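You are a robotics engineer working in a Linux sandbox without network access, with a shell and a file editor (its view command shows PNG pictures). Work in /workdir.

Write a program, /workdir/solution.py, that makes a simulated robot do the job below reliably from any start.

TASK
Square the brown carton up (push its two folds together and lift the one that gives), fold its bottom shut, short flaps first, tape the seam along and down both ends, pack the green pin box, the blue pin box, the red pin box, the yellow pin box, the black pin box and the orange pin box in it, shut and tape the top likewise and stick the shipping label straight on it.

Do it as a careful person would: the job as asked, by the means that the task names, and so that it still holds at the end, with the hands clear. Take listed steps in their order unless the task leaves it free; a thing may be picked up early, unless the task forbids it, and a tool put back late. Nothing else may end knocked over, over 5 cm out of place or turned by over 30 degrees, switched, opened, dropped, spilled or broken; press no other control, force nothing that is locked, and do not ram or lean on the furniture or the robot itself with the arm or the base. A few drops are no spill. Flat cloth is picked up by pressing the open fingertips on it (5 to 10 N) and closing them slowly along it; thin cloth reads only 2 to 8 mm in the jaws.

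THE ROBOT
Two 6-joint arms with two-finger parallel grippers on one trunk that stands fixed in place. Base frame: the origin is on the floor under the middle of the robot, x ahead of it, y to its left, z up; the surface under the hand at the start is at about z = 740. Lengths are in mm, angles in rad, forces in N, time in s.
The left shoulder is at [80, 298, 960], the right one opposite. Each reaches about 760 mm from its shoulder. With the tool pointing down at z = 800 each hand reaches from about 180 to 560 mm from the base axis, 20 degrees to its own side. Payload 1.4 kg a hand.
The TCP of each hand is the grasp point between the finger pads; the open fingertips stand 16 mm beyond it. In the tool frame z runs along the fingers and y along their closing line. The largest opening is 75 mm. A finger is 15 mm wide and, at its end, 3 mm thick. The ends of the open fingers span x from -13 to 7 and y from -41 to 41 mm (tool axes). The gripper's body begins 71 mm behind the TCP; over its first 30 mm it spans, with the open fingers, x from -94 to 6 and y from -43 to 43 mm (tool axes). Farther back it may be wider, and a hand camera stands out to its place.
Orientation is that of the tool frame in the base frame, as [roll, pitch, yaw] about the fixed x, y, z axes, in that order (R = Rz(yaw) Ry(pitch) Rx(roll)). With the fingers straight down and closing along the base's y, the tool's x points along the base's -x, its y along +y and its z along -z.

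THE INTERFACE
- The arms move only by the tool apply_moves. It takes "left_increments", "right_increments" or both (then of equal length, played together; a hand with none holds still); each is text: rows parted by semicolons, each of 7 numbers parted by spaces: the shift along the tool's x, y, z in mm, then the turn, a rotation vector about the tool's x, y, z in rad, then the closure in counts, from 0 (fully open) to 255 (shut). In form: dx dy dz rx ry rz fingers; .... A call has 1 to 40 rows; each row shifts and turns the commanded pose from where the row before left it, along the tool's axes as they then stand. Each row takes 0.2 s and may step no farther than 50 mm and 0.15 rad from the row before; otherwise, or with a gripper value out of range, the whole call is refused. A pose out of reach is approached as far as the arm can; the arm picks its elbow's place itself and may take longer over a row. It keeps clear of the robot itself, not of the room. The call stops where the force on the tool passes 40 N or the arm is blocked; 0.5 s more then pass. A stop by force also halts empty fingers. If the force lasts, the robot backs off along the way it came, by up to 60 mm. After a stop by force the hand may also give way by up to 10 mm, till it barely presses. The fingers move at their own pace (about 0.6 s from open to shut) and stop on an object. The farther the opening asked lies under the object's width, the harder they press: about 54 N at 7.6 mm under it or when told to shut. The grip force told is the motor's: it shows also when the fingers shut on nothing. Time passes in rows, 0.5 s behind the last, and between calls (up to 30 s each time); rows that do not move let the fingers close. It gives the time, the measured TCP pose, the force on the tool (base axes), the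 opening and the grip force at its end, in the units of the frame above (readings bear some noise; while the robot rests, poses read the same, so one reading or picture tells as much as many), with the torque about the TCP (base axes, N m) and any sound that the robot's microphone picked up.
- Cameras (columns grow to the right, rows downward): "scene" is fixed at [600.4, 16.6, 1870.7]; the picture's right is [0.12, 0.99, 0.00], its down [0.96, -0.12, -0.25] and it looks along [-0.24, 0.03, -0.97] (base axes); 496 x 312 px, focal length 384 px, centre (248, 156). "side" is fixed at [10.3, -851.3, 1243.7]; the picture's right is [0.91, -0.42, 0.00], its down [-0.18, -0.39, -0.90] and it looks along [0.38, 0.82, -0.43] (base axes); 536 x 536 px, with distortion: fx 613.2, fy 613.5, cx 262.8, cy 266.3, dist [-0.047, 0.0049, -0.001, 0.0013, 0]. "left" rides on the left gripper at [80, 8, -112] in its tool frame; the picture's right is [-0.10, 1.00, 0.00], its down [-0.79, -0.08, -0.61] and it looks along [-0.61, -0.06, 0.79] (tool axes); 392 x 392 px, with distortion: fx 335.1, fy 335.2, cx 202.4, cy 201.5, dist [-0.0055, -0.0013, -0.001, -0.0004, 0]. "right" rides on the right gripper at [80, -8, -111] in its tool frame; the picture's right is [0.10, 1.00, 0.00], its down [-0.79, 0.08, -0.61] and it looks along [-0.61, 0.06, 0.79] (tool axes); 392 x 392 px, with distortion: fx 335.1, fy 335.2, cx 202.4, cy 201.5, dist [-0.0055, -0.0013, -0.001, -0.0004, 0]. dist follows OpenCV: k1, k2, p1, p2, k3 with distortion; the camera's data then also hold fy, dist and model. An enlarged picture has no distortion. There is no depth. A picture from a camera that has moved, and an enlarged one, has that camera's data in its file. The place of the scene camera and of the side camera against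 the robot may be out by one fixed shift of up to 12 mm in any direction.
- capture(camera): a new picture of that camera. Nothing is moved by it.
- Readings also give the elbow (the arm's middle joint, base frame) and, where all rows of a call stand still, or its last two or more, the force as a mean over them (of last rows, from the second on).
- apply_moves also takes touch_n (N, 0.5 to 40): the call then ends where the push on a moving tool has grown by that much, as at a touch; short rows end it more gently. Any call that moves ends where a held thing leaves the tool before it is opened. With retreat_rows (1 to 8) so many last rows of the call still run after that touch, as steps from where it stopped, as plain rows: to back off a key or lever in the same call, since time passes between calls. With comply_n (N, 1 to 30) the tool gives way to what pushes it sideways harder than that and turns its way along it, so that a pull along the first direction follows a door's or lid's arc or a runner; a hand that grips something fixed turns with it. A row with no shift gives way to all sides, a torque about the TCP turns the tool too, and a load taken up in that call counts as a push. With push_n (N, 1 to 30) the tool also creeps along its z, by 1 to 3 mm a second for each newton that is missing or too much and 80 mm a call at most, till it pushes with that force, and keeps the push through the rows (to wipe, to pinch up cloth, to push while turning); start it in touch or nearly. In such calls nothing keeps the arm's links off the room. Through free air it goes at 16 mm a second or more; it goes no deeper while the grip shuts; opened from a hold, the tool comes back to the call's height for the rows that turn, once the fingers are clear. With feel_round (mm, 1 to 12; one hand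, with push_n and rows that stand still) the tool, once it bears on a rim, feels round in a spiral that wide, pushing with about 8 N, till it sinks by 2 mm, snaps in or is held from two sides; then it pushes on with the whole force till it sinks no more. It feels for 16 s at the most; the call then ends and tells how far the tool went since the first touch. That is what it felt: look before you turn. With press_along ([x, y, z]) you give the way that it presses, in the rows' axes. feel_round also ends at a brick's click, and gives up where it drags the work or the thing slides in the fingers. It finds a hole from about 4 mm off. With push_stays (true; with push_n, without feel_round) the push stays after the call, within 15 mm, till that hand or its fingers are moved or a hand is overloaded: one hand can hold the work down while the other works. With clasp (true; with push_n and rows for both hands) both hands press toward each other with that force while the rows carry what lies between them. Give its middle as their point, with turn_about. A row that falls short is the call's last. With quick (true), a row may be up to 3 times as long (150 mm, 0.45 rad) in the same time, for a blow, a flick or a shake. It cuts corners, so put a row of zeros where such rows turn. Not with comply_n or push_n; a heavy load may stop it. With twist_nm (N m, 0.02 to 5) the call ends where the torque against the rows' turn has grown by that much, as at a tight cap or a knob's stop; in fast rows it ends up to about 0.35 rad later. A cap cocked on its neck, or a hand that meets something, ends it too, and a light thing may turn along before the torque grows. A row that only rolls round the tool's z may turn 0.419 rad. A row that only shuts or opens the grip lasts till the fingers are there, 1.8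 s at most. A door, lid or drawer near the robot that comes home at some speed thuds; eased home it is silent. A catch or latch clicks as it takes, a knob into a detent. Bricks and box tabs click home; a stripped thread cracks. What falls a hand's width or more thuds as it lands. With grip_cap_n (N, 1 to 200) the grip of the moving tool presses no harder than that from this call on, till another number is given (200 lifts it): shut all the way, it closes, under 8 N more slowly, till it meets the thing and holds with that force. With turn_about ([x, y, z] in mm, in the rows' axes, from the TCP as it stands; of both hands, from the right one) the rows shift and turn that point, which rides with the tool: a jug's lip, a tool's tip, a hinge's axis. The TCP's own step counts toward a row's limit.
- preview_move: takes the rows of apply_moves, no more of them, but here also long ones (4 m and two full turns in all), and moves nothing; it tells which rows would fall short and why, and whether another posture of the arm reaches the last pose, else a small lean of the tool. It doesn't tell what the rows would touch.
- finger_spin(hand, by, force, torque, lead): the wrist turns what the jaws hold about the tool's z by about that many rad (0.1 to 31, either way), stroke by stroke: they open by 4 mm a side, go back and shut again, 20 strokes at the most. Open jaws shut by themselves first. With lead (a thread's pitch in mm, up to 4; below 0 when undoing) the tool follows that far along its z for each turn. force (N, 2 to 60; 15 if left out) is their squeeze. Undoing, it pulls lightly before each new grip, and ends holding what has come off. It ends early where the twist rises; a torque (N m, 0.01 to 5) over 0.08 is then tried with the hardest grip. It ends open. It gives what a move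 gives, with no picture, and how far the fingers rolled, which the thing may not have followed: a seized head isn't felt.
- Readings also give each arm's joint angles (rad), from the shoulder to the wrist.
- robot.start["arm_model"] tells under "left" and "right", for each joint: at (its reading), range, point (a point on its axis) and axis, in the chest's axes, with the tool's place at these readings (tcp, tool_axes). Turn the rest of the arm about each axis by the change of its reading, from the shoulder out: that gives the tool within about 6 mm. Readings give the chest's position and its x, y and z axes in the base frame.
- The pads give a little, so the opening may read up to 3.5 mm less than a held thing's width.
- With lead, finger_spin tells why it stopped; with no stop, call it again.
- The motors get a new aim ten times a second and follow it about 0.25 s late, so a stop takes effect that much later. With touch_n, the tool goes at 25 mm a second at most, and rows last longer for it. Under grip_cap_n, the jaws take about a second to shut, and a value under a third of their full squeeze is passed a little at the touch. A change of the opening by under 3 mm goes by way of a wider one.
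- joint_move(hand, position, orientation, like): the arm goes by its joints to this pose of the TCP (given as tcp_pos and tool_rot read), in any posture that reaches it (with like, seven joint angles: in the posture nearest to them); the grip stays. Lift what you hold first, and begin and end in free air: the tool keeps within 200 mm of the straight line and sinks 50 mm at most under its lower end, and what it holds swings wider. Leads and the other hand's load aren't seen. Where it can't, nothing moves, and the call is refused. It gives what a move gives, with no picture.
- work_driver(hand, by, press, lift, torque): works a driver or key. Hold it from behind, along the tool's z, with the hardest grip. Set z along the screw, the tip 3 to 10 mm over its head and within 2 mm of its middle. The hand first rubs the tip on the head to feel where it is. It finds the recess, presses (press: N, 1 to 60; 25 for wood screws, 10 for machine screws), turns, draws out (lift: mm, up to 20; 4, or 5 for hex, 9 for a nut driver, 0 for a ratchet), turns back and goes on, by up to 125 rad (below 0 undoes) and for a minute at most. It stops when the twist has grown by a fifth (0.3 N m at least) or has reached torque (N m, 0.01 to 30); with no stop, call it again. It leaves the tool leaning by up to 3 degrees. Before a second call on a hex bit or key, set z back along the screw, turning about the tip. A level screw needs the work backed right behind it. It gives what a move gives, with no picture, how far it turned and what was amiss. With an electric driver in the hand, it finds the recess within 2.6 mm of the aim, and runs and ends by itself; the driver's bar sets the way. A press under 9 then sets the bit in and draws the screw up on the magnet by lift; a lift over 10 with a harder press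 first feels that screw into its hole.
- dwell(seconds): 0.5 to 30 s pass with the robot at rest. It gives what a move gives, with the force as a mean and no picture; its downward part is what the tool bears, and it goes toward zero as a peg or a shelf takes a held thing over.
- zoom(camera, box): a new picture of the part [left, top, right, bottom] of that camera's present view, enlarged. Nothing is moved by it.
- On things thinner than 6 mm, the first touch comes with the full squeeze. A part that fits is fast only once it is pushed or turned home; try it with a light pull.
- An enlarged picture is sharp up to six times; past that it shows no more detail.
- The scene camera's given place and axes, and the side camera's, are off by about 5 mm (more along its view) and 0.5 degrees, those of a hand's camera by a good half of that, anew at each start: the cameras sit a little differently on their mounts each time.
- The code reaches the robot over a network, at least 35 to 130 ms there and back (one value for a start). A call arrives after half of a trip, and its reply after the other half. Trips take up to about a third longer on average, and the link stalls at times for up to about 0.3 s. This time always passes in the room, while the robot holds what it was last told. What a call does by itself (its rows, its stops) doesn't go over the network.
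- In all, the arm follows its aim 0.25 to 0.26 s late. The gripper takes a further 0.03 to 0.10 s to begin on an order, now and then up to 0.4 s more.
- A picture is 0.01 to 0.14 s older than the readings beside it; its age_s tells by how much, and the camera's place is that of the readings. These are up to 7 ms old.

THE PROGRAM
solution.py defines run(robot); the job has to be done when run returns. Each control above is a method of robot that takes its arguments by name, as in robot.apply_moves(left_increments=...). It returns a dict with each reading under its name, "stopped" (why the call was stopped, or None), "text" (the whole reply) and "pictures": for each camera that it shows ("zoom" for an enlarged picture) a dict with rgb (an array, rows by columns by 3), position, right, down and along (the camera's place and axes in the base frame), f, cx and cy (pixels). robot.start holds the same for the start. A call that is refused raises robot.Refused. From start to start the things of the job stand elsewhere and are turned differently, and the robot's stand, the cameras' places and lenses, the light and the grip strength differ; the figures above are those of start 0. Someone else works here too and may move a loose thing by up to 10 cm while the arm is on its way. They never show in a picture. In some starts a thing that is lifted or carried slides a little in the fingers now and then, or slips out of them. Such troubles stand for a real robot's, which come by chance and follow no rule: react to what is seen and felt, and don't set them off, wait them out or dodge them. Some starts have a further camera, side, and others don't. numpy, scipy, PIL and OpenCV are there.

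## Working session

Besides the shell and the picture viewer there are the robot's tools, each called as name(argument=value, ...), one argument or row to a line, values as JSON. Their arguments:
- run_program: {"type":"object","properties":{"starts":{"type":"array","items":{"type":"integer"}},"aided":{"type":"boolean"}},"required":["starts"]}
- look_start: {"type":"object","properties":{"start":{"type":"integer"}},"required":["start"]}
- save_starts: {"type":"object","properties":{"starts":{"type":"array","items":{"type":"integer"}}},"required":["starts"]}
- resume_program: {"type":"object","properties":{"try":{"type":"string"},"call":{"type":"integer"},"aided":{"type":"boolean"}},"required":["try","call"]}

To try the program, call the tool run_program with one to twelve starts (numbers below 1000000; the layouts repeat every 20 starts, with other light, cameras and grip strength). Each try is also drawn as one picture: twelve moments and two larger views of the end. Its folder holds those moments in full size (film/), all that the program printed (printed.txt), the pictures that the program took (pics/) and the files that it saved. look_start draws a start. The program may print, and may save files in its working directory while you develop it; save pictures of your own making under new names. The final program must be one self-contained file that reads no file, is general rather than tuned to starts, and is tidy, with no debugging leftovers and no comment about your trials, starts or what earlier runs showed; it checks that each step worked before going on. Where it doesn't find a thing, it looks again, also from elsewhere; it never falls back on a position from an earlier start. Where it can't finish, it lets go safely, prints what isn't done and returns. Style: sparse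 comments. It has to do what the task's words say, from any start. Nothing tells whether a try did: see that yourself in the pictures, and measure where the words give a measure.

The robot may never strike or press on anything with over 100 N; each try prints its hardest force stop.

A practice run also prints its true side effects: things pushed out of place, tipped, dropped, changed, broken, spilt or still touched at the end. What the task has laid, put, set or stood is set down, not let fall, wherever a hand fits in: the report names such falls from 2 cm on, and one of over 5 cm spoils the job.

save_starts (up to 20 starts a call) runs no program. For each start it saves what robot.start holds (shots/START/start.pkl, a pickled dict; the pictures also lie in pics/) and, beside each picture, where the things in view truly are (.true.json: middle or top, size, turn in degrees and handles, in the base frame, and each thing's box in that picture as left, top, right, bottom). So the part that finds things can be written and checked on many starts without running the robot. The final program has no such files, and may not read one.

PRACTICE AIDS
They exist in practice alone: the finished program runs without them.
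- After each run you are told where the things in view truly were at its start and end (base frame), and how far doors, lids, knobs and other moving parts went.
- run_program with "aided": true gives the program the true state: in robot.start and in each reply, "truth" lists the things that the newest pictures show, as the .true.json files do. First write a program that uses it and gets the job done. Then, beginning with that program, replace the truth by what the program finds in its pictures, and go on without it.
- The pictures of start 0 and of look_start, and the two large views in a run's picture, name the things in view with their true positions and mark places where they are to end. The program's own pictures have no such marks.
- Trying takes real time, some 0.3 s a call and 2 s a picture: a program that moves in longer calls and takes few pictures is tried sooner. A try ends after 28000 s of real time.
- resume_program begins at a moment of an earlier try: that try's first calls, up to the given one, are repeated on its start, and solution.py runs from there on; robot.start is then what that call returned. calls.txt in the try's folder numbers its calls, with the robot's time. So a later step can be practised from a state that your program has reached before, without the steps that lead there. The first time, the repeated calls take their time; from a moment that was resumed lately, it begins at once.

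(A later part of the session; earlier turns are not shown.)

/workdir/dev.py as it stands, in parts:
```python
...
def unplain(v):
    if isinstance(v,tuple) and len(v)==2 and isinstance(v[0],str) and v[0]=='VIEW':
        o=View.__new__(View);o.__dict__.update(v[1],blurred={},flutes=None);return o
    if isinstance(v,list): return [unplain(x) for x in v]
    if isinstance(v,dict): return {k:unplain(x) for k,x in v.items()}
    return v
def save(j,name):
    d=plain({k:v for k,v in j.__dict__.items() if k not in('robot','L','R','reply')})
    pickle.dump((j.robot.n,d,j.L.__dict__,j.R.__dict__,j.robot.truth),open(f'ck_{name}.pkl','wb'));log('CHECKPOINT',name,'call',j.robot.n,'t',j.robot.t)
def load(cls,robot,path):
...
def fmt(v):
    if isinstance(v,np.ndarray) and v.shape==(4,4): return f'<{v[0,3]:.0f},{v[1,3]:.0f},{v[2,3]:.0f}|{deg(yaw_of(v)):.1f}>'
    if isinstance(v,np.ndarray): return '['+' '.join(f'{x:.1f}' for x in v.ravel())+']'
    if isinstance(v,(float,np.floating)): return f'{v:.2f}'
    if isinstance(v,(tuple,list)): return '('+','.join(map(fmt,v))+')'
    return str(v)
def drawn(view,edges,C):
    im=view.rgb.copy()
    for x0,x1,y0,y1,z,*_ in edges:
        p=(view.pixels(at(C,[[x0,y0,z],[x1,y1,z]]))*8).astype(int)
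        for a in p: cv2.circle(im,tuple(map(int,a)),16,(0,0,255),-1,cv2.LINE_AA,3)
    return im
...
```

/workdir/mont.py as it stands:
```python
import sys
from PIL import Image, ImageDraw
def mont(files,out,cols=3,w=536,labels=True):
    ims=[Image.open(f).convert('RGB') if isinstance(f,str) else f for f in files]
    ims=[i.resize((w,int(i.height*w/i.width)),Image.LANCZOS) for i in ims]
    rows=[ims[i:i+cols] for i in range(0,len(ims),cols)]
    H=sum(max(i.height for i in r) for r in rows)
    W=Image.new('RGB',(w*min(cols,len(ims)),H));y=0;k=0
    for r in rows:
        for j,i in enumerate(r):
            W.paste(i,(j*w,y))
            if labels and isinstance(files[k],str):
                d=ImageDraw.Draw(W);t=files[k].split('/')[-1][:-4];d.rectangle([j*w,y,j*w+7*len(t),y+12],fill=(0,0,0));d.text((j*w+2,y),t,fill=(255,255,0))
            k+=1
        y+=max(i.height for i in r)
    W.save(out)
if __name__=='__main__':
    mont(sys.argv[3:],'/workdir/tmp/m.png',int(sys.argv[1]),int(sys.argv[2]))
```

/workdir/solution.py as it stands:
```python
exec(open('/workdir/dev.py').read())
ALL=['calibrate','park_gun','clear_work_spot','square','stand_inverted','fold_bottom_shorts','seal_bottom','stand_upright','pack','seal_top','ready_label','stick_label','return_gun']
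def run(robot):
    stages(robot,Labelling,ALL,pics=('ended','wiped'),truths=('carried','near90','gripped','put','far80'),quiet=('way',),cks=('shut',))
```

```bash
cd /workdir && cat src/g_carton.py
```

```text
# Heights over the table: the long flaps' hinge when the carton stands on its open flaps, and when upright.
HINGE_INVERTED, HINGE_UPRIGHT = 177.0, 99.0


def top_edges(z):
    return oblong(-82, 82, -112, 112, z)


def rim_edges(z):
    return [(*edge, name) for edge, name in zip(top_edges(z), ("right", "left", "near", "far"))]


def tube_edges(angle):
    """The opened carton on its long wall, the short walls at this angle."""
    v, z = -160 * math.cos(rad(angle)), 160 * math.sin(rad(angle)) + 8
    return (oblong(-128, 128, v - 111, v + 111, z) + [(u, u, v - 110, v + 110, z) for u in (-48, 48)]
            + [(-128, 128, 112, 112, 5)] * (angle < 70))


def ajar_edges(hinge):
    """The long flaps lean in by any angle."""
    *ends, near, far = top_edges(hinge)
    cuts = [(u, u, -110, 110, hinge + 80 * math.cos(a), name) for a in rad(np.arange(-1.5, 69, 3))
            for name, u in (("far", 82 - 80 * math.sin(a)), ("near", 80 * math.sin(a) - 82))]
    return ends + [(*near, "near fold"), (*far, "far fold")] + cuts


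def creased_edges(angles):
    """Bottom up, each short flap folded in by one of these angles."""
    return (rim_edges(256)[2:] + top_edges(176)[:2]
            + [(-78, 78, *[s * (111 - 80 * math.sin(a))] * 2, 176 + 80 * math.cos(a), name)
               for s, name in ((1, "left"), (-1, "right")) for a in rad(angles)])


SQUARED = tube_edges(80)
INVERTED_OPEN, INVERTED_SHUT = rim_edges(256), top_edges(HINGE_INVERTED + 3)
CREASED, HALF_CREASED = creased_edges((60, 75, 87, 98, 108)), creased_edges((5, 14, 23, 32, 42))
ON_ITS_SIDE = oblong(-118, 61, -112, 112, 165) + [(-38, -38, -110, 110, 165)]
UPRIGHT_OPEN, UPRIGHT_SHUT = rim_edges(179), top_edges(HINGE_UPRIGHT + 3)
# Until its short flaps are folded in, the standing tube may be out of square by this much.
SKEWS = rad(np.arange(-9, 28, 3))


class Carton(Gun):
    """self.carton lies on the table under the carton's middle, y along its length."""

    def set_carton(self, C, edges):
        *plan, height = bounds(edges)
        self.carton, self.blocks["carton"] = C, [block(C, *plan, 0, height)]

    def locate(self, *shapes, busy=None, least=0.22):
        """Finds the carton from its edges, first turned as it should be; returns the shape that fits best."""
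        self.set_carton(self.carton, shapes[0])
        self.park(*(arm for arm in (self.L, self.R) if arm is not busy))
        middle, fits = at(self.carton, 150 * Z), []
        looks = [(110, 9, None, 0.07), (125, 36, None, 0), (125, 36, self.R, 0), (125, 36, self.L, 0)]
        for reach, turn, eye, more in [(30, 9, None, 0), (60, 18, None, 0)] if busy else looks:
            view = self.view_from(eye, middle, 330) if eye else self.scene_view(middle, 235 + 2.5 * turn)
            if eye:
                self.park(eye)
            for shape in shapes:
                loose = shape is INVERTED_OPEN or shape is HALF_CREASED
                score, C, skew = fit_carton(view, shape, self.carton, reach, turn, SKEWS if loose else [0])
                fits.append((score - 0.06 * loose, C, skew, shape))
            score, C, skew, shape = max(fits, key=lambda fit: fit[0])
            self.note("locate", shapes.index(shape), [f[0] for f in fits], deg(skew), C, view, shape)
            if score > least + more:
                self.set_carton(C, shape)
                self.skew = skew
                return shape
        raise Failed("the carton was not found as it should stand")

    def look_for_flat(self, reach):
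        self.park(self.L, self.R)
        score, self.carton = find_flat([self.scene_view(at(self.carton, [0, -80, 0]), 270 + reach / 2)], self.carton, reach)
        self.note("flat", score, self.carton)
        self.blocks["carton"] = flat_blocks(self.carton)

    def slide_flat(self):
        """Draws the flat carton, with two fingertips pressed on it, to where both folds are free."""
        for slack in (6, 12, 20):
            self.look_for_flat(110)
            here, there = self.carton, self.squaring_spot(slack)
            if there is here:
                return

            def pressing(option, F, z=9.0):
                return F @ tip([option[1], -80, z], option[2] * X - Z, -X)

            option, _ = best_of(itertools.product((self.R, self.L), (0, 35), (0.2, 0.5, 0.8)), lambda o, floor: self.ease(
                o[0], [pressing(o, F, z) for F in (here, there) for z in (35, 70)], ("arm",), floor))
            arm = option[0]
            arm.fingers = 0
            self.travel({arm: pressing(option, here, 70)})
            self.move({arm: pressing(option, here, 25)})
            self.settle(arm)
            arm.push(-6 * Z)
            self.move({arm: pressing(option, here)}, step=6, rest=1)
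            arm.push(3 * unit(there[:3, 3] - here[:3, 3] + 1e-3 * X) - 6 * Z)
            self.move({arm: pressing(option, there)}, step=6, turn=0.03, rest=2)
            arm.push()
            self.move({arm: [pressing(option, there, z) for z in (9, 70)]}, step=20)
            self.carton = there
        self.look_for_flat(60)

    def square(self):
        angles = (80, 62, 54, 46, 38, 30, 22)
        tubes = [tube_edges(a) for a in angles]
        self.angle = 0

        def step(attempt):
            if self.angle:
                self.angle = angles[tubes.index(self.locate(*tubes, least=0.18))]
                self.to_left_fold()
            else:
                self.slide_flat()
                self.open_flat(*((38, 27), (44, 29), (33, 29), (38, 31))[attempt % 4])
            self.break_in()
            self.locate(SQUARED, least=0.22)

        self.persist(step, 7)

    def to_left_fold(self):
        L = self.L
        L.fingers = 255
        self.travel({L: self.at_left_fold(135, 70)})
        self.move({L: self.at_left_fold(126, 18)})
        self.settle(L)
        self.move({L: [self.at_left_fold(v, self.low) for v in (124, 114)]}, step=5)

    def at_left_fold(self, v, z, tilt=38):
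        return self.carton @ tip([20, v, z], vec(0.1, -math.tan(rad(tilt)), -1), -X)

    def open_flat(self, tilt, force):
        """Pushes the folds together and lifts the right one; the left hand stays at its fold."""
        L, R, F = self.L, self.R, self.carton
        v = F[:3, 1]

        def left(y, z):
            return self.at_left_fold(y, z, tilt)

        def right(y, z):
            return F @ tip([15, y, z], vec(0.3, -0.05, -1), -X)

        def arc(angle):
            a = rad(angle)
            return right(-110 - 162 * math.cos(a) - 3 * math.sin(a), max(160 * math.sin(a) - 8, 0))

        def squeeze(f, angle=0.0):
            a = rad(0.42 * angle)
            L.push(-v * f * math.cos(a))
            R.push(f * (v * math.cos(a) - Z * math.sin(a)), vec(0, 0, 10))

        L.fingers = R.fingers = 255
        self.travel({L: left(126, 70), R: right(-286, 70)})
        self.move({L: left(126, 18), R: right(-286, 18)})
        self.settle(L, R)
        self.move({L: left(126, -3), R: right(-286, -3)}, step=5, rest=2)
        self.low, lift = L.where(F)[2] - 3, R.where(F)[2] + 3
        self.move({L: [left(y, self.low + up) for y, up in ((126, 9), (116, 5.5), (104, 4.5))],
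                   R: [right(y, lift + up) for y, up in ((-286, 2), (-276, 0), (-264, 0))]}, step=5, rest=1)
        ends = L.where(F)[1], R.where(F)[1]
        self.note("met", L.where(F), R.where(F), L.force, R.force)
        need(abs(ends[0] - ends[1] - 381) < 8, "the fingers are not at the carton's folds")
        F = self.carton = shifted(F, (np.mean(ends) + 81) * v)
        for f in (6, 12, 17):
            squeeze(f)
            self.move({L: left(112, self.low), R: right(-272, lift)}, step=3, rest=1)
            span = np.linalg.norm(L.where(F) - R.where(F))
            need(span > 368, "a finger slipped over the carton's fold")
        self.note("squeezed", self.low, lift, L.where(F), R.where(F), L.force, R.force)
        squeeze(force)
        self.move({L: L.aim, R: [right(-271, lift + 16), right(-270, lift + 30), right(-263, lift + 55)]}, step=3.5)
        self.note("lifted", span - np.linalg.norm(L.where(F) - R.where(F)), L.where(F), R.where(F), L.force, R.force)
        if not self.gave_way(span):
            L.push()
            R.push()
            self.move({L: left(114, self.low), R: right(-274, lift + 8)}, step=8)
            self.move({L: left(128, 8), R: right(-288, lift + 8)})
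            raise Failed("the flat carton did not open")
        self.angle = 28
        for angle, f in ((27, 15), (33, 10), (45, 5), (60, 4), (75, 4), (95, 4)):
            squeeze(f, angle)
            self.move({L: L.aim, R: arc(angle)}, step=9)
        self.note("upright", L.where(F), R.where(F))
        shift = L.where(F)[1] - 110
        L.push()
        R.push()
        self.move({L: left(113 + shift, self.low), R: [arc(a) for a in range(90, 19, -10)]}, step=15)
        self.move({R: shifted(R.aim, 25 * (Z - v))})
        self.set_carton(shifted(F, (shift - 2) * v), tube_edges(30))

    def gave_way(self, span):
        return span - np.linalg.norm(self.L.where(self.carton) - self.R.where(self.carton)) > 4.5

    def break_in(self):
        """Takes the raised fold between the right fingers and bends the creases well past square."""
        L, R, F = self.L, self.R, self.carton
        v, corner, inner = F[:3, 1], vec(0, -22, 2), vec(0, 22, 14)

        def arc(angle, tilt, up=0.0, out=0.0):
            a = rad(angle)
            place = [15, -111 - 160 * math.cos(a) - 3 * math.sin(a) - out, 160 * math.sin(a) + 6 + up]
            return F @ pose(axes(vec(0.2, math.tan(rad(tilt)), -1), -X), place) @ pose(None, -corner)

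        R.fingers = counts(44)
        self.travel({R: arc(self.angle, 30, 45, 25)})
        self.settle(R, tolerance=3, tries=1)
        self.move({R: arc(self.angle, 30, -12, 16)}, step=15)
        for angle, up in zip(np.linspace(self.angle, 80, 5), (-12, -7, -3, 0, 0)):
            a, f = rad(0.42 * angle), np.interp(angle, [30, 80], [6, 2])
            L.push(-v * f * math.cos(a))
            R.push(f * (v * math.cos(a) - Z * math.sin(a)), corner)
            self.move({L: self.at_left_fold(112, self.low), R: arc(angle, 30, up)}, step=8)
        L.push()
        R.push(v - 8 * Z, inner)
        self.move({L: self.at_left_fold(114, self.low), R: arc(86, 22)}, step=4, rest=2)
        self.note("top", L.where(F), R.where(F, corner), R.force)
        self.move({L: [self.at_left_fold(130, 20), self.at_left_fold(175, 90), self.at_left_fold(300, 190, 20)]}, step=25)
        for angle, down in ((100, 8), (115, 6), (130, 3), (140, 1)):
            R.push(v * (angle < 120) - down * Z, inner)
            self.move({R: [arc(angle - less, 22) for less in (10, 5, 0)]}, step=11, rest=2 * (angle == 140))
            self.note("past", angle, R.where(F, corner) - at(inv(F) @ R.aim, corner), R.force)
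        bottomed = R.where(F, corner)[2] - at(inv(F) @ R.aim, corner)[2] > 4
        R.push()
        self.move({R: [arc(a, 26, 4) for a in range(140, 69, -10)]}, step=15, rest=1)
        self.move({R: shifted(R.aim, 50 * Z - 40 * v)})
        self.carton = shifted(F, 12 * v)
        need(bottomed, "the carton's fold slipped from the fingers")

    def carry(self, path, rigid):
        """Clasps the end walls between the fingertips, at the first frame of a path, and follows the path.

        Unless rigid, the hands may roll on their tips on the way."""
        arms, shares = (self.L, self.R), np.linspace(0, 1, len(path))

        def hand(arm, option, M, out=0.0, up=0.0):
            lean, pitch, roll = rad(option)
            R = ry(-pitch) @ axes(arm.side * Y * math.cos(lean) - Z * math.sin(lean), -X) @ rz(roll)
            return shifted(M @ tip([0, -arm.side * (113 + out), 0], R[:, 2], R[:, 0]), up * Z)

        def choose(arm, ends, frames, near):
            def worth(option, floor):
                poses = [hand(arm, option, M, *away) for M in ends for away in ((22,), (36, 30))]
                cost = abs(np.subtract(option, near)) @ [0.005, 0.003 * (not rigid), 0.005]
                return self.ease(arm, poses + [hand(arm, option, M) for M in frames], ("arm", "carton"), floor + cost) - cost

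            leans, rolls = ((35, 27, 45, 55, 20), (0,)) if rigid else ((68, 60, 50), (0, -25, 25))
            option, ease = best_of(itertools.product(leans, range(-20, 91, 5), rolls), worth)
            self.note("clasp", option, ease)
            return np.array(option)

        self.L.fingers = self.R.fingers = 255
        if rigid:
            first = last = {arm: choose(arm, [path[0], path[-1]], path, (35, 70, 0)) for arm in arms}
        else:
            first = {arm: choose(arm, path[:1], path[:1], (60, 35, 0)) for arm in arms}
            last = {arm: choose(arm, path[-1:], path[-1:], first[arm]) for arm in arms}

        def hands(k, *away):
            return {arm: hand(arm, first[arm] + shares[k] * (last[arm] - first[arm]), path[k], *away) for arm in arms}

        def press(k, f):
            for arm in arms:
                arm.push(path[k][:3, 1] * arm.side * f + 0.6 * Z * (rigid and f > 0))

        self.travel(hands(0, 36, 30))
        self.move(hands(0, 22))
        self.settle(*arms)
        press(0, 6)
        self.move(hands(0), step=5, rest=2)
        self.note("clasped", *(arm.where(path[0]) for arm in arms))
        if not self.clasping(path[0]):
            press(0, 0)
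            self.move(hands(0, 22), step=7)
            raise Failed("the hands did not meet the carton's ends")
        for k in range(1, len(path)):
            press(k, 6)
            self.move(hands(k), step=14, turn=0.09, rest=2 * (k == len(path) - 1))
            self.note("way", k, *(arm.where(path[k]) for arm in arms), *(path[k][:3, :3].T @ arm.force for arm in arms),
                      *(deg(path[k][:3, :3].T @ rotvec(arm.now[:3, :3] @ arm.aim[:3, :3].T)) for arm in arms))
        self.note("carried", *(arm.where(path[-1]) for arm in arms))
        press(-1, 0)
        self.move(hands(-1, 22), step=7)
        self.move(hands(-1, 36, 30))
        for arm in arms:
            arm.push()

    def clasping(self, M):
        left, right = self.L.where(M)[1], self.R.where(M)[1]
        return abs(left - right - 227) < 13 and abs(left + right) < 24

    def slide_to(self, goal, height):
        self.carry([blend(self.carton, goal, s) @ pose(None, [-15, 0, height]) for s in np.linspace(0, 1, 5)], False)
        self.carton = goal

    def turn_over(self, held_at, clear, rests_at):
        """A quarter turn about the length; the end that faced the robot comes on top. Heights are of the clasp."""
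        start, spot = self.carton @ pose(None, held_at), self.middle_spot
        up = level(min(spot[0, 3], 340), spot[1, 3], TABLE + clear)
        end = shifted(spot, rests_at * Z) @ pose(ry(math.pi / 2))
        path = [start, shifted(start, 30 * Z), up] + [up @ pose(ry(rad(a))) for a in (30, 60, 90)]
        self.carry(path + [shifted(end, 18 * Z), end], True)
        self.carton = spot

    def draw_to(self, goal, shape, slack=1):
< truncated lines 309-392 >
...w[:3, 3]), arm.force)
        arm.push()
        self.move({arm: pinching(option, tilted(90, 0), 0)}, rest=2)
        self.note("carried", arm.gap)
        need(self.holds(arm, 3, 2), "the flap slipped from the fingers")
        self.grip(arm, 40)
        self.move({arm: shifted(arm.aim @ pose(None, -40 * Z), 30 * Z)})
        self.set_carton(spot, INVERTED_OPEN)

    def true_up(self):
        """Pinches both long flaps of the standing tube and slides its walls square."""
        arms, shares = (self.L, self.R), np.linspace(0, 1, 5)
        path = [(blend(self.carton, self.standing_spot, s), (1 - 1.05 * s) * self.skew) for s in shares]

        def pinching(arm, option, k, up=0.0):
            (u, (v, lean), pitch), (C, skew) = option, path[k]
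            way = ry(-rad(pitch)) @ rx(arm.side * rad(lean))
            return C @ tip(at(skewed(skew), [u, -arm.side * v, 234 + up]), way @ -Z, way @ Y * -arm.side)

        def choose(arm, u):
            def worth(option, floor):
                cost = abs(option[1][1] - 35) / 200 + option[2] / 40
                poses = [pinching(arm, option, *place) for place in ((0, 40), (0,), (-1,), (-1, 45))]
                return self.ease(arm, poses, ("arm", "carton"), floor + cost) - cost

            return best_of(itertools.product([u], ((70, 35), (85, 20), (55, 50), (35, 60)), (0, 7, 14)), worth)

        def hands(k, up=0.0):
            return {arm: pinching(arm, chosen[arm][0], k, up) for arm in arms}

        chosen, ease = best_of([{arm: choose(arm, arm.side * u) for arm in arms} for u in (81.5, -81.5)],
                               lambda pair, _: min(worth for _, worth in pair.values()))
        self.note("clasp", list(chosen.values()), ease)
        self.L.fingers = self.R.fingers = counts(44)
        self.travel(hands(0, 40))
        self.settle(*arms)
        self.move(hands(0), step=15)
        self.grip(arms, 0)
        self.note("drawing", self.L.gap, self.R.gap)
        need(all(self.holds(arm, 3, 2) for arm in arms), "the fingers missed a long flap")
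        self.move({arm: [hands(k)[arm] for k in range(len(path))] for arm in arms}, step=8, turn=0.05, rest=2)
        self.settle(*arms, tries=2)
        self.grip(arms, 44)
        self.move(hands(-1, 45))
        self.set_carton(self.standing_spot, INVERTED_OPEN)

    def stand_inverted(self):
        def step(attempt):
            if not attempt or self.locate(SQUARED, INVERTED_OPEN) is SQUARED:
                self.tip_up()
                self.locate(INVERTED_OPEN)

        self.persist(step)

    def stand_upright(self):
        """From where it stands on its open flaps, by two quarter turns."""
        def to_middle(_):
            self.locate(INVERTED_SHUT)
            self.slide_to(self.middle_spot, 150)

        def first_turn(attempt):
            if self.locate(INVERTED_SHUT, *[ON_ITS_SIDE][:attempt]) is INVERTED_SHUT:
                self.turn_over(118 * Z, 170, 81)
                self.locate(ON_ITS_SIDE)

        def second_turn(attempt):
            if not attempt or self.locate(ON_ITS_SIDE, UPRIGHT_OPEN) is ON_ITS_SIDE:
                self.turn_over(vec(-12, 0, 83), 145, 71)
                self.locate(UPRIGHT_OPEN)

        for step in (to_middle, first_turn, second_turn):
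            self.persist(step)

    def fold_bottom_shorts(self):
        def step(attempt):
            if attempt:
                self.locate(HALF_CREASED, CREASED)
            for _ in range(3):
                if abs(self.skew) > rad(3.5) or gap_between(self.carton, self.standing_spot)[0] > 40:
                    self.true_up()
                    self.locate(*[HALF_CREASED, CREASED] if attempt else [INVERTED_OPEN])
            self.crease_shorts()
            need(self.locate(CREASED, INVERTED_OPEN) is CREASED, "the short flaps do not stay down")

        self.persist(step)

    def crease_shorts(self):
        """Folds both short flaps right in and pinches their creases, so that they stay down."""
        arms = self.L, self.R
        M = shifted(self.carton, (HINGE_INVERTED - 4) * Z)

        def hand(arm, pitch, y, z):
            """y and z: the inner fingertip. The hands lean apart."""
            way = rx(arm.side * rad(np.interp(z, [-25, 10], [4, 9]))) @ ry(-rad(pitch))
            return M @ tip(vec(0.9 * pitch - 40, -arm.side * y, z) - 37.5 * arm.side * way[:, 1], way @ -Z, -X)

        pitches = {arm: best_of((8, 14, 20), lambda p, _: self.ease(
            arm, [hand(arm, p, y, z) for y, z in ((145, 62), (46, 35), (46, -25))], ("arm", "carton")))[0] for arm in arms}

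        def hands(*places):
            return {arm: [hand(arm, pitches[arm], *p) for p in places] for arm in arms}

        self.L.fingers = self.R.fingers = 0
        self.travel({arm: p[0] for arm, p in hands((145, 62)).items()})
        self.settle(*arms)
        self.move(hands((122, 62)), step=12)
        for a, b in ((0, 40), (40, 80)):
            for arm in arms:
                arm.push(M[:3, :3] @ rx(-arm.side * rad(b - 20)) @ (3 * arm.side * Y))
            self.move(hands(*[(110 + 7 * math.cos(t) - 62 * math.sin(t), 62 * math.cos(t) + 3 * math.sin(t))
                              for t in rad(np.linspace(a, b, 4))]), step=8)
            self.note("shorts", b)
        for arm in arms:
            arm.push(-3 * Z)
        self.move(hands((46, 3), (48, -25), (58, -26)), step=10, rest=2)
        self.grip(arms, 8)
        self.hold(*arms)
        self.note("creased", self.L.gap, self.R.gap)
        self.grip(arms, 75)
        for arm in arms:
            arm.push()
        self.move(hands((48, -25), (46, 30), (145, 45)))

    def on_far_flap(self, hinge, angle, lean, opening, radius, out, v, along=None):
        """The left hand, its outer finger on the far long flap; lean is the hand's own angle about the hinge."""
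        flap, hand = ry(-rad(angle)), ry(-rad(lean))
        place = vec(80, v, hinge) + flap @ vec(3 + out, 0, radius) - opening / 2 * hand[:, 0]
        return self.carton @ tip(place, -hand[:, 2] - (along or np.interp(v, [40, 85], [0.7, 0.45])) * Y, Y)

    def near_flap_hand(self, hinge, v, backing):
        """Gives poses of the right hand on the near long flap, leaning so that it clears that flap and the robot."""
        R = self.R
        places = [(0, -8, 20, 45), (0, -15, 0, 45), (0, 20, 10, 70)] if backing else [(0, 66, 24, 95), (0, 66, 0, 95)]

        def hand(option, angle, radius, out=0.0, back=100):
            lean, along, roll = option
            place = vec(-80, v - back, hinge) + ry(rad(angle)) @ vec(-6 - out, 0, radius)
            way = vec(math.tan(rad(lean - angle / 9)), along, -1)
            return self.carton @ tip(place, way, -X) @ pose(rz(rad(roll)))

        def worth(option, floor):
            cost = abs(np.subtract(option, (55, 0.7, 0))) @ [0.004, 0.2, 0.002]
            poses = [hand(option, *p) for p in places + [(0, 66, 10, 95), (45, 63), (90, 60)]]
            ease = self.ease(R, poses, ("arm", "carton"), floor + cost)
            if ease > floor + cost:
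                flap = [block(self.carton, -83, -80, -110, 110, hinge, hinge + 80)]
                balls = R.balls(R.ik(poses[1]))
                ease = min(ease, 0.5 + outside(balls[15:22], flap) / 10, between(balls, self.L.balls()) / 30)
            return ease - cost

        option, ease = best_of(itertools.product((55, 47, 40, 33), (0.7, 0.35, 1.1, 1.6), (0, -45, 45, -90, 90)), worth)
        self.note("clasp", option, ease)
        return lambda *place: hand(option, *place)

    def fold_far_flap(self, hinge, v, along):
        """Bends the far long flap in a pinch, which pushes the carton nowhere."""
        L = self.L
        L.fingers = counts(40)
        self.travel({L: self.on_far_flap(hinge, 0, 0, 3, 105, 0, v, along)})
        self.settle(L)
        self.move({L: self.on_far_flap(hinge, 0, 0, 3, 60, 0, v, along)}, step=15)
        self.grip(L, 0)
        self.note("pinch", L.gap)
        need(self.holds(L, 3, 2), "the fingers missed the far flap")
        L.push(-5 * Z)
        self.move({L: [self.on_far_flap(hinge, a, a, 3, 60, 0, v, along) for a in (10, 20, 30, 40, 58)]}, turn=0.09, rest=2)
        self.bent = True
        self.note("far55")

    def splay(self, hinge):
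        """Bends both long flaps a little outward: one that leans in bars the short flaps' way."""
        L = self.L

        def pinching(side, option, angle, up=0.0):
            flap = self.carton @ pose(ry(side * rad(angle)), [81.5 * side, option[0], hinge])
            return flap @ tip([0, 0, 58 + up], rx(-rad(option[1])) @ -Z, Y)

        for side in (-1, 1):
            L.fingers = counts(44)
            option, ease = best_of(itertools.product((0, 40, 70), (35, 20, 50)), lambda o, floor: self.ease(
                L, [pinching(side, o, *place) for place in ((-4, 42), (-4,), (14,))], ("arm", "carton"), floor))
            self.note("clasp", option, ease)
            self.travel({L: pinching(side, option, -4, 42)})
            self.settle(L)
            self.move({L: pinching(side, option, -4)}, step=15)
            self.grip(L, 0)
            self.move({L: pinching(side, option, 14)}, turn=0.06, rest=2)
            self.move({L: pinching(side, option, 3)}, turn=0.06)
            self.grip(L, 44)
            self.move({L: pinching(side, option, 0, 60)})
            self.note("splayed")

    def shut_bottom(self):
        self.fold_far_flap(HINGE_INVERTED, 40, 0.7)
        self.shut_longs(HINGE_INVERTED, 40, True)

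    def shut_top(self):
        """The right fingers hold both short flaps down until the far long flap lies over them."""
        L, R, C = self.L, self.R, self.carton

        def on_short(arm, angle, radius, out=0.0, y=None):
            place = vec(-32 * arm.side, -110 * arm.side, HINGE_UPRIGHT - 4) + rx(-arm.side * rad(angle)) @ vec(
                0, -arm.side * (6 + out), radius)
            if arm is L:
                return C @ tip(place, vec(0, -1.2, -1), Y)
            return C @ tip([place[0], place[1] if y is None else y, place[2] - 3 * (angle >= 90)], vec(0.42, 0, -1), -X)

        def arcs(*angles, out=0.0):
            return {L: [on_short(L, a * 1.1, 58 - a / 12, out) for a in angles], R: [on_short(R, a, 68, out) for a in angles]}

        if self.barred:
            self.splay(HINGE_UPRIGHT)
        L.fingers = R.fingers = 255
        self.travel({arm: p[0] for arm, p in arcs(0, out=28).items()})
        self.settle(L, R)
        self.move(arcs(0, out=4), step=12)
        for a, b in ((0, 28), (28, 55), (55, 90)):
            for arm in (L, R):
                arm.push(C[:3, :3] @ rx(-arm.side * rad(b - 15)) @ (3 * arm.side * Y))
            self.move(arcs(*np.linspace(a, b, 3)), step=8)
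            lag = (L.where(C) - R.where(C) - at(inv(C) @ L.aim, TIP) + at(inv(C) @ R.aim, TIP))[1]
            self.note("lag", b, lag)
            self.barred = lag > 32
            need(not self.barred, "the short flaps do not fold in")
        self.note("shorts", L.where(C), R.where(C))
        for opening in (25, 50, 75):
            R.fingers = counts(opening)
            R.push(-3 * Z)
            self.move({R: on_short(R, 90, 68, 0, -42 + 0.56 * opening)}, step=7)
        self.settle(R, tolerance=3, tries=1)
        self.note("across", L.where(C), R.where(C))
        R.push(-6 * Z)
        L.push()
        self.move({L: [on_short(L, 90, 50, 12), shifted(on_short(L, 90, 30, 60), 30 * C[:3, 1])], R: R.aim})
        self.note("held", R.where(C))
        self.fold_far_flap(HINGE_UPRIGHT, 85, 1.1)
        R.push()
        self.move({R: [shifted(R.aim, C[:3, :3] @ vec(*d)) for d in ((-10, 0, 22), (-22, -50, 70), (-40, -90, 100))]})
        self.shut_longs(HINGE_UPRIGHT, 85, True)

    def shut_longs(self, hinge, v, pinched):
        """The far flap is bent already; the left hand ends holding both long flaps down.

        The empty carton would slide, so the right hand backs it."""
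        L, R, C = self.L, self.R, self.carton[:3, :3]
        empty = hinge == HINGE_INVERTED

        def far(angle, lean, opening, radius=60, out=0.0):
            return self.on_far_flap(hinge, angle, lean, opening, radius, out, v,
                                    np.interp(lean, [10, 58], [0.45, 1.1]) if v > 60 else 0.7)

        if not pinched:
            L.fingers = 255
            self.travel({L: far(15, 10, 0, 66, 20)})
        R.fingers = 255
        near = self.near_flap_hand(hinge, v, empty)
        self.travel({R: near(0, 5, 42, 70) if empty else near(0, 66, 24, 95)})
        if empty:
            self.move({R: [near(0, -8, 20, 45), near(0, -15, -1, 45)]}, step=8, rest=2)
            R.push(C @ vec(2.5, 0, 0))
        L.push(C @ vec(-2.5, 0, -7) * (1 if pinched else 0.5))
        if pinched:
            L.fingers = counts(36)
            self.move({L: [far(60, 52, 18), far(63, 40, 36), far(70, 25, 36)], R: R.aim}, turn=0.12, step=10, rest=1)
            L.fingers = counts(58)
        else:
            self.move({L: [far(a, 10, 0, 64, 3) for a in (15, 35, 55, 70)], R: R.aim}, step=10, rest=1)
        opening = 58 if pinched else 0
        L.push(-9 * Z)
        R.push()
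        self.move({L: [far(80, 10, opening), far(90, -5, opening)], R: R.aim}, turn=0.12, step=10, rest=1)
        self.note("far80", L.where(self.carton))
        need(self.lies_at(L, hinge + 8, 13), "the far flap did not go down")
        L.fingers = 255
        L.push(-15 * Z)
        self.move({L: [far(90, -10, opening / 2, 56, 3), far(90, -15, 0, 54, 3)], R: R.aim}, turn=0.12, step=10, rest=3)
        self.note("far90", L.where(self.carton))
        need(self.lies_at(L, hinge + 4), "the far flap does not lie flat")
        self.move({R: [near(0, 20, 10, 70)] * empty + [near(0, 66, 10, 95)]})
        for a, b, f in ((0, 30, 4), (30, 60, 5), (60, 90, 9)):
            force = ry(rad(b)) @ X * f * (1 if empty else 1.25)
            R.push(C @ force)
            L.push(C @ vec(-0.7 * force[0], 0, -20 if b < 90 else -16))
            self.move({R: [near(t, 66 - t / 15) for t in np.linspace(a, b, 4)], L: L.aim}, step=8, rest=2)
        for f in (14, 18):
            if not self.lies_at(R, hinge, 7):
                R.push(-f * Z)
                self.move({R: R.aim}, rest=3)
        self.note("near90", L.where(self.carton), R.where(self.carton))
        need(self.lies_at(R, hinge + 2, 10) and R.where(self.carton)[0] > -50, "the near flap does not lie flat")
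        L.fingers = counts(50)
        self.move({L: [far(90, lean, opening, 54, 3) for lean, opening in ((-14, 25), (-8, 50), (0, 50))]}, step=8, rest=2)
        R.push()
        self.move({R: shifted(R.aim, C @ vec(-70, -15, 35))})

    def check_shut(self, hinge):
        self.note("shut", self.L.where(self.carton))
        need(self.lies_at(self.L, hinge + 4), "the long flaps do not lie flat")
        self.locate(top_edges(hinge + 3) + [(0, 0, -110, 110, hinge + 3)], busy=self.L, least=0.13)

    def lies_at(self, arm, height, tolerance=8.0):
        return abs(arm.where(self.carton)[2] - height) < tolerance
```

```bash
cd /workdir && sed -n 309,393p src/g_carton.py; cat src/c_vision.py
```

```text
        """Slides the open carton over the table by one of its long flaps."""
        def step(attempt):
            self.locate(shape)
            for k in range(3):
                far, turn = gap_between(self.carton, goal)
                if far < slack * (7 + 3 * k) and turn < slack * rad(3 + k):
                    return
                self.draw(goal, shape[0][4])
                self.locate(shape)

        self.persist(step)

    def draw(self, goal, rim):
        L = self.L
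        path = [blend(self.carton, goal, s) for s in np.linspace(0, 1, 5)]

        def pinching(option, C, up=0.0):
            u, v, lean = option
            return C @ tip([u, v, rim - 22 + up], rx(-rad(lean)) @ -Z, Y)

        def worth(option, floor):
            poses = [pinching(option, C, up) for C, up in [(path[0], 42), (path[-1], 60)] + [(C, 0) for C in path]]
            cost = option[1] / 400 + 0.4 * (option[0] < 0) + 0.1 * (option[2] > 40)
            return self.ease(L, poses, ("arm", "carton"), floor + cost) - cost

        option, ease = best_of(itertools.product((81.5, -81.5), (0, 40, 80), (35, 20, 50)), worth)
        self.note("clasp", option, ease)
        L.fingers = counts(40)
        self.travel({L: pinching(option, path[0], 42)})
        self.settle(L)
        self.move({L: pinching(option, path[0])}, step=15)
        self.grip(L, 0)
        self.note("drawing", L.gap)
        need(self.holds(L, 3, 2), "the fingers missed the flap")
        self.move({L: [pinching(option, C) for C in path]}, step=14, turn=0.07, rest=2)
        self.settle(L, tries=2)
        self.grip(L, 40)
        self.move({L: pinching(option, goal, 60)})
        self.carton = goal

    def tip_up(self):
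        """Pinches the near flap of the top wall and tips the open tube onto its far end."""
        C, spot = self.carton, self.standing_spot

        def tilted(angle, up=22.0):
            a, F = rad(angle), blend(C, shifted(spot, 8 * Y), angle / 90)
            F[0, 3] = np.interp(angle, [0, 12, 45, 90], [C[0, 3], max(C[0, 3], 335), max(spot[0, 3], 340), spot[0, 3]])
            return F @ pose(ry(a), (128 * math.sin(a) + 82 * math.cos(a) + up) * Z) @ pose(None, -82 * Z)

        def pinching(option, F, bend):
            arm, v, yaw, _ = option
            way = rz(arm.side * rad(yaw))
            return F @ pose(ry(rad(bend)), [-48, v - 28, 162]) @ tip([-50, 0, 0], way[:, 0], -arm.side * way[:, 1])

        def way_in(option):
            T = pinching(option, C, option[3])
            return [shifted(T @ pose(None, -back * Z), up * Z) for back, up in ((50, 15), (34, -7), (0, -7), (0, 0))]

        def way_up(option):
            return [pinching(option, tilted(*t), 6) for t in (
                (option[3] - 4, 12), (35,), (50,), (65,), (80,), (90,), (90, 2))]

        def worth(option, floor):
            arm, cost, poses = option[0], option[3] / 60 + abs(option[1]) / 600, way_in(option)
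            ease = min(0.8, outside(placed(poses[2], HULL[HULL[:, 2] < -50]), self.blocks["carton"]) / 10)
            if ease > floor + cost:
                ease = min(ease, self.ease(arm, poses + way_up(option), ("arm", "carton"), floor + cost))
            return ease - cost

        self.L.fingers = self.R.fingers = 0
        option, ease = best_of(itertools.product(
            (self.R, self.L), (0, 30, -30, 60, -60), (30, 45, 20), (20, 25, 30, 35)), worth)
        arm, poses = option[0], way_in(option)
        self.note("clasp", arm.name, option[1:], ease)
        self.travel({arm: poses[0]})
        self.settle(arm)
        self.move({arm: poses[1:]}, step=12)
        self.grip(arm, 0)
        self.note("drawing", arm.gap)
        need(self.holds(arm, 3, 2), "the fingers missed the flap")
        arm.push(Z)
        for k, T in enumerate(way_up(option)):
            self.move({arm: T}, step=14, turn=0.07)
            self.note("way", k, arm.gap, at(inv(T), arm.now[:3, 3]), arm.force)
        arm.push()


TOUR = {"left": [[-0.46, 0.59, 1.19, 1.4, 0.49, 0.05], [-0.37, 0.18, 2.52, 0.48, 0.41, 0.6],
                 [0.75, -0.79, 2.22, 0.61, 1.66, 0.89], [1.2, -0.42, 2.06, 1.15, 2.12, 1.67],
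                 [0.25, 0.63, 1.06, 1.31, 1.27, 0.38], [0.67, 0.41, 1.62, 1.4, 2.29, -0.65],
                 [1.19, -0.04, 2.48, 0.11, 2.64, -1.78], [0.53, 0.11, 2.42, -0.48, 2.16, -0.69]],
        "right": [[0.95, -0.19, 1.44, 1.2, 2.13, -1.61], [0.16, 0.14, 2.35, -0.5, 0.94, 0.25],
                  [0.38, 0.36, 0.99, 1.37, 1.44, 0.37], [-0.22, 0.65, 1.25, 1.33, 0.84, -0.18],
                  [0.74, -0.1, 2.52, -0.11, 1.69, 0.72], [1.1, -0.35, 2.2, 1.07, 2.2, 1.79],
                  [0.01, -0.42, 2.37, 0.17, 0.85, 1.86], [-0.03, 0.55, 1.32, 1.25, 0.51, 1.41]]}


class View:
    """A picture without distortion and the place of its camera."""

    def __init__(self, picture, T, arm=None):
        self.rgb, self.T = np.ascontiguousarray(picture["rgb"]), T
        self.f, self.centre = picture["f"], vec(picture["cx"], picture["cy"]) - 0.5
        self.side, self.links = (arm.side, arm.links) if arm else (0, None)
        self.free, self.blurred, self.flutes = np.ones(self.rgb.shape[:2], np.uint8), {}, None

    def pixels(self, points):
        c = at(inv(self.T), points)
        return self.f * c[..., :2] / np.maximum(c[..., 2:], 1) + self.centre

    def rays(self, pixels):
        d = (np.asarray(pixels, float) - self.centre) / self.f
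        return np.concatenate([d, np.ones_like(d[..., :1])], -1) @ self.T[:3, :3].T

    def on_level(self, pixels, z):
        d = self.rays(pixels)
        return self.T[:3, 3] + d * (z - self.T[2, 3]) / np.minimum(d[..., 2:], -1e-3)

    def plan(self, frame, half, step=1.0):
        """The picture laid on a frame's x-y plane (rows run along x), and where it shows anything."""
        n = np.round(np.divide(half, step)).astype(int)
        B = (inv(self.T) @ frame)[:3]
        B = np.column_stack([B[:, 1] * step, B[:, 0] * step, B[:, 3] - step * (B[:, :2] @ n)])
        H = np.array([[self.f, 0, self.centre[0]], [0, self.f, self.centre[1]], [0, 0, 1]]) @ B
        size, flags = (2 * int(n[1]) + 1, 2 * int(n[0]) + 1), cv2.WARP_INVERSE_MAP
        coarser = min(8, round(step * self.f / max(50, (inv(self.T) @ frame)[2, 3])))
        if coarser not in self.blurred:
            self.blurred[coarser] = cv2.GaussianBlur(self.rgb.astype(np.float32), (0, 0), 0.3 * coarser + 0.1)
        rgb = self.blurred[coarser]
        ahead = B[2, 0] * np.arange(size[0]) + B[2, 1] * np.arange(size[1])[:, None] + B[2, 2] > 30
        return (cv2.warpPerspective(rgb, H, size, flags=flags | cv2.INTER_LINEAR, borderMode=cv2.BORDER_REPLICATE),
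                cv2.warpPerspective(self.free, H, size, flags=flags | cv2.INTER_NEAREST) * ahead)

    def hide(self, balls):
        for c, r in zip(at(inv(self.T), balls[:, :3]), balls[:, 3]):
            if c[2] > r + 10:
                u = np.clip(self.f * c[:2] / c[2] + self.centre, -1e4, 1e4)
                cv2.circle(self.free, (int(u[0]), int(u[1])), int(1.15 * self.f * r / c[2]) + 2, 0, -1)

    def every_pixel(self):
        return np.mgrid[:self.free.shape[0], :self.free.shape[1]][::-1].transpose(1, 2, 0)

    def shows(self, blocks):
        """The pixels whose rays meet any of the blocks."""
        rays, met = self.rays(self.every_pixel()), np.zeros(self.free.shape, bool)
        for T, half in blocks:
            a, b = ((s * half - at(inv(T), self.T[:3, 3])) / (rays @ T[:3, :3] + 1e-9) for s in (-1, 1))
            met |= np.minimum(a, b).max(2).clip(0) < np.maximum(a, b).min(2)
        return met


def features(view):
    sift = cv2.SIFT_create(700, contrastThreshold=0.02, enable_precise_upscale=True)
    keys, marks = sift.detectAndCompute(cv2.cvtColor(view.rgb, cv2.COLOR_RGB2GRAY), view.free)
    if len(keys) < 2:
        return np.zeros((0, 2)), np.zeros((0, 128))
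    return (np.array([k.pt for k in keys]) - view.centre) / view.f, np.sqrt(marks / marks.sum(1, keepdims=True))


def crossing(origins, rays, index):
    """For each index, the point nearest to its rays."""
    rays = rays / np.linalg.norm(rays, axis=1, keepdims=True)
    across = np.eye(3) - rays[:, :, None] * rays[:, None, :]
    A, b = summed(index, across), summed(index, across @ origins[..., None])
    return np.linalg.solve(A + 1e-7 * np.eye(3), b)[..., 0]


def summed(index, values):
    return np.add.reduceat(values, np.flatnonzero(np.r_[1, np.diff(index)]))


def matches(views, marks):
    """Pairs of (view, feature) that look alike."""
    pairs = []
    for i, k in itertools.combinations(range(len(views)), 2):
        if (views[i].side or views[k].side) and len(marks[i]) and len(marks[k]):
            far = 2 - 2 * marks[i] @ marks[k].T
            best, two = far.argmin(1), np.partition(far, 1, axis=1)[:, :2]
            good = np.flatnonzero((two[:, 0] < 0.55 * two[:, 1]) & (far.argmin(0)[best] == np.arange(len(best))))
            pairs += [((i, a), (k, best[a])) for a in good]
    return pairs


def joined(pairs):
    parent, tracks = {}, {}

    def root(a):
        while parent.setdefault(a, a) != a:
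            a = parent[a]
        return a

    for a, b in pairs:
        parent[root(a)] = root(b)
    for a in parent:
        tracks.setdefault(root(a), []).append(a)
    return [t for t in tracks.values() if len({i for i, _ in t}) == len(t)]


class Bundle:
    """Fits each arm's joint offsets, camera mount and base shift, and the scene camera's place, to the views."""
    SPREAD = np.r_[np.tile(np.repeat([0.01, 0.05, 0.004, 2, 4], 3), 2), [0.01] * 3, [8] * 3]

    def __init__(self, views, arms):
        self.views, self.arms = views, {arm.side: arm for arm in arms}
        self.spots, marks = zip(*map(features, views))
        self.x = np.zeros(36)
        pairs = matches(views, marks)
        pairs = [p for p, ok in zip(pairs, self.adjust(pairs, [40])[1] < 45) if ok]
        self.adjust(pairs[::1 + len(pairs) // 2500], [25, 25, 12, 12, 6, 6, 3, 3, 1.5, 1.5], True)
        tracks = joined([p for p, ok in zip(pairs, self.adjust(pairs, [1])[1] < 2.0) if ok])
        points, miss = self.adjust(tracks, [1.5, 1, 0.7, 0.5, 0.5, 0.5], True, 0.001)
        self.points = points[(miss < 1) & (np.array([len(t) for t in tracks]) > 2)]
        self.ties = sum(m < 1 and any(not views[i].side for i, _ in t) for t, m in zip(tracks, miss))

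    def shift(self, side):
        """The readings are nearly true at the pose in which the arm started."""
        x, home = self.x[15 * (side > 0):], self.arms[side].home
        T, points, ways = chain(side, home + x[:6])
        return x[12:15] + fk(side, home)[:3, 3] - T[:3, 3], -np.cross(ways, T[:3, 3] - points)

    def camera(self, view, slack=0.0):
        """Its pose, and the twist of that pose for each unknown."""
        x, twists = self.x, np.zeros((36, 6))
        if view.side:
            first = 15 * (view.side > 0)
            T, points, ways = chain(view.side, view.links + x[first:first + 6] + slack)
            shift, change = self.shift(view.side)
            twists[first:first + 6] = np.c_[ways, np.cross(points + shift, ways) + change]
            twists[first + 12:first + 15, 3:] = np.eye(3)
            own = np.c_[ways, np.cross(points + shift, ways)]
            T, first = shifted(T, shift) @ self.arms[view.side].nominal_mount, first + 6
        else:
            T, first, own = view.T, 30, np.zeros((6, 6))
        T = T @ pose(rot(x[first:first + 3]), x[first + 3:first + 6])
        ways = T[:3, :3].T
        twists[first:first + 6] = np.block([[ways, np.cross(T[:3, 3], ways)], [0 * ways, ways]])
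        return T, twists, own

    def adjust(self, tracks, scales, fit=False, slack=0.0):
        """Robust Gauss-Newton steps; slack lets each view's joints stray a little."""
        seen = np.array([i for t in tracks for i, _ in t])
        index = np.array([k for k, t in enumerate(tracks) for _ in t])
        spots = np.array([self.spots[i][a] for t in tracks for i, a in t])
        focal = np.array([v.f for v in self.views])[seen, None]
        stray = np.zeros((len(self.views), 6))
        points = None
        for scale in scales:
            poses, twists, joints = map(np.array, zip(*[self.camera(v, s * slack) for v, s in zip(self.views, stray)]))
            moves = twists * self.SPREAD[:, None]
            if slack:
                own = np.eye(len(stray))[:, :, None, None] * joints * slack
                moves = np.concatenate([moves, own.reshape(len(stray), -1, 6)], 1)
            R, origins = poses[seen, :3, :3], poses[seen, :3, 3]
            if points is None or not slack:
                points = crossing(origins, (R @ np.c_[spots, np.ones(len(spots))][..., None])[..., 0], index)
            c = ((points[index] - origins)[:, None] @ R)[:, 0]
            depth = np.maximum(c[:, 2:], 1)
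            r = (c[:, :2] / depth - spots) * focal
            inside = (abs(points - [450, 0, 880]) < [420, 900, 230]).all(1)[index] & (c[:, 2] > 80)
            miss = np.where(inside, np.linalg.norm(r, axis=1), 1e3)
            if not fit:
                break
            w = (inside / np.sqrt(scale ** 2 + miss ** 2))[:, None]
            Jp = np.concatenate([np.broadcast_to(np.eye(2), (len(c), 2, 2)), -(c[:, :2] / depth)[..., None]], 2)
            Jp = (w * focal / depth)[..., None] * Jp @ R.transpose(0, 2, 1)
            J = -np.concatenate([np.cross(points[index][:, None], Jp), Jp], 2) @ moves.transpose(0, 2, 1)[seen]
            r = (w * r)[..., None]
            Hp = np.linalg.inv(summed(index, Jp.transpose(0, 2, 1) @ Jp) + 1e-6 * np.eye(3))
            gp, W = summed(index, Jp.transpose(0, 2, 1) @ r), summed(index, J.transpose(0, 2, 1) @ Jp)
            J, WH = J.reshape(-1, J.shape[2]), W @ Hp
            prior = np.r_[self.x / self.SPREAD, stray.ravel()][:J.shape[1]]
            H = J.T @ J + np.eye(len(prior)) - np.tensordot(WH, W, ([0, 2], [0, 2]))
            step = -np.linalg.solve(H, J.T @ r.ravel() + prior - (WH @ gp).sum(0)[:, 0])
            points = points - (Hp @ (gp + (step @ W)[..., None]))[..., 0]
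            self.x += step[:36] * self.SPREAD
            if slack:
                stray += step[36:].reshape(-1, 6)
        return points, np.maximum.reduceat(miss, np.flatnonzero(np.r_[1, np.diff(index)]))
```

```bash
cd /workdir && cat > tmp/v.py <<'E'
import sys
exec(open('/workdir/dev.py').read())
ims=[]
for f in sys.argv[1:]:
    v,e,C,g,T=pickle.load(open('/workdir/runs/'+f+'.pkl','rb'));v=unplain(v)
    print(fmt(C),[(t['name'],t['centre'],t.get('now')) for t in T if 'carton' in t['name']])
    n='tmp/v_%d.png'%len(ims);Image.fromarray(drawn(v,e,C)).save(n);ims.append(n)
print(ims)
E
python3 tmp/v.py 065_start109/v_288 && python3 mont.py 3 500 tmp/v_0.png runs/065_start109/s04_failed_side.png runs/065_start109/s05_failed.png
```

```text
Traceback (most recent call last):
  File "/workdir/tmp/v.py", line 6, in <module>
    print(fmt(C),[(t['name'],t['centre'],t.get('now')) for t in T if 'carton' in t['name']])
                             ~^^^^^^^^^^
KeyError: 'centre'
```

View /workdir/tmp/m.png

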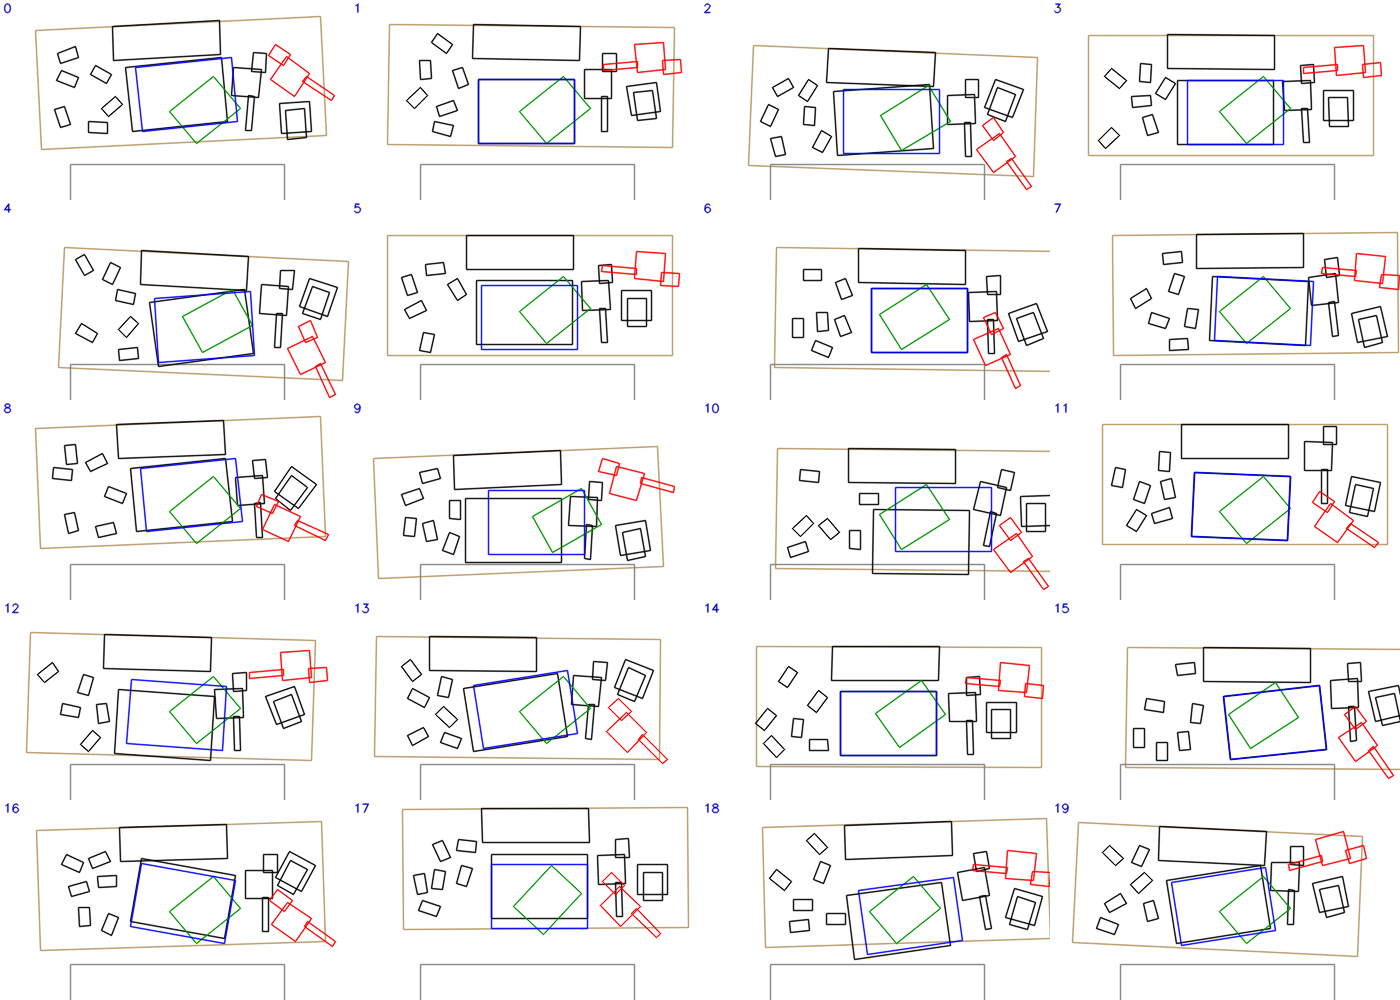

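```bash
cd /workdir && sed -i "s/t\['centre'\],t.get/t.get('centre'),t.get/" tmp/v.py && python3 tmp/v.py 065_start109/v_288 && python3 mont.py 3 500 tmp/v_0.png runs/065_start109/s04_failed_side.png runs/065_start109/s05_failed.png
```

```text
<315,-38,740|1.2> [('brown carton', [331.0, -42.0, 905.0], None), ('brown carton inside', None, None), ('brown carton right top flap', [248.0, -158.0, 824.0], 0.1), ('brown carton right wall', [333.0, -157.0, 823.0], 87.6)]
['tmp/v_0.png']
```

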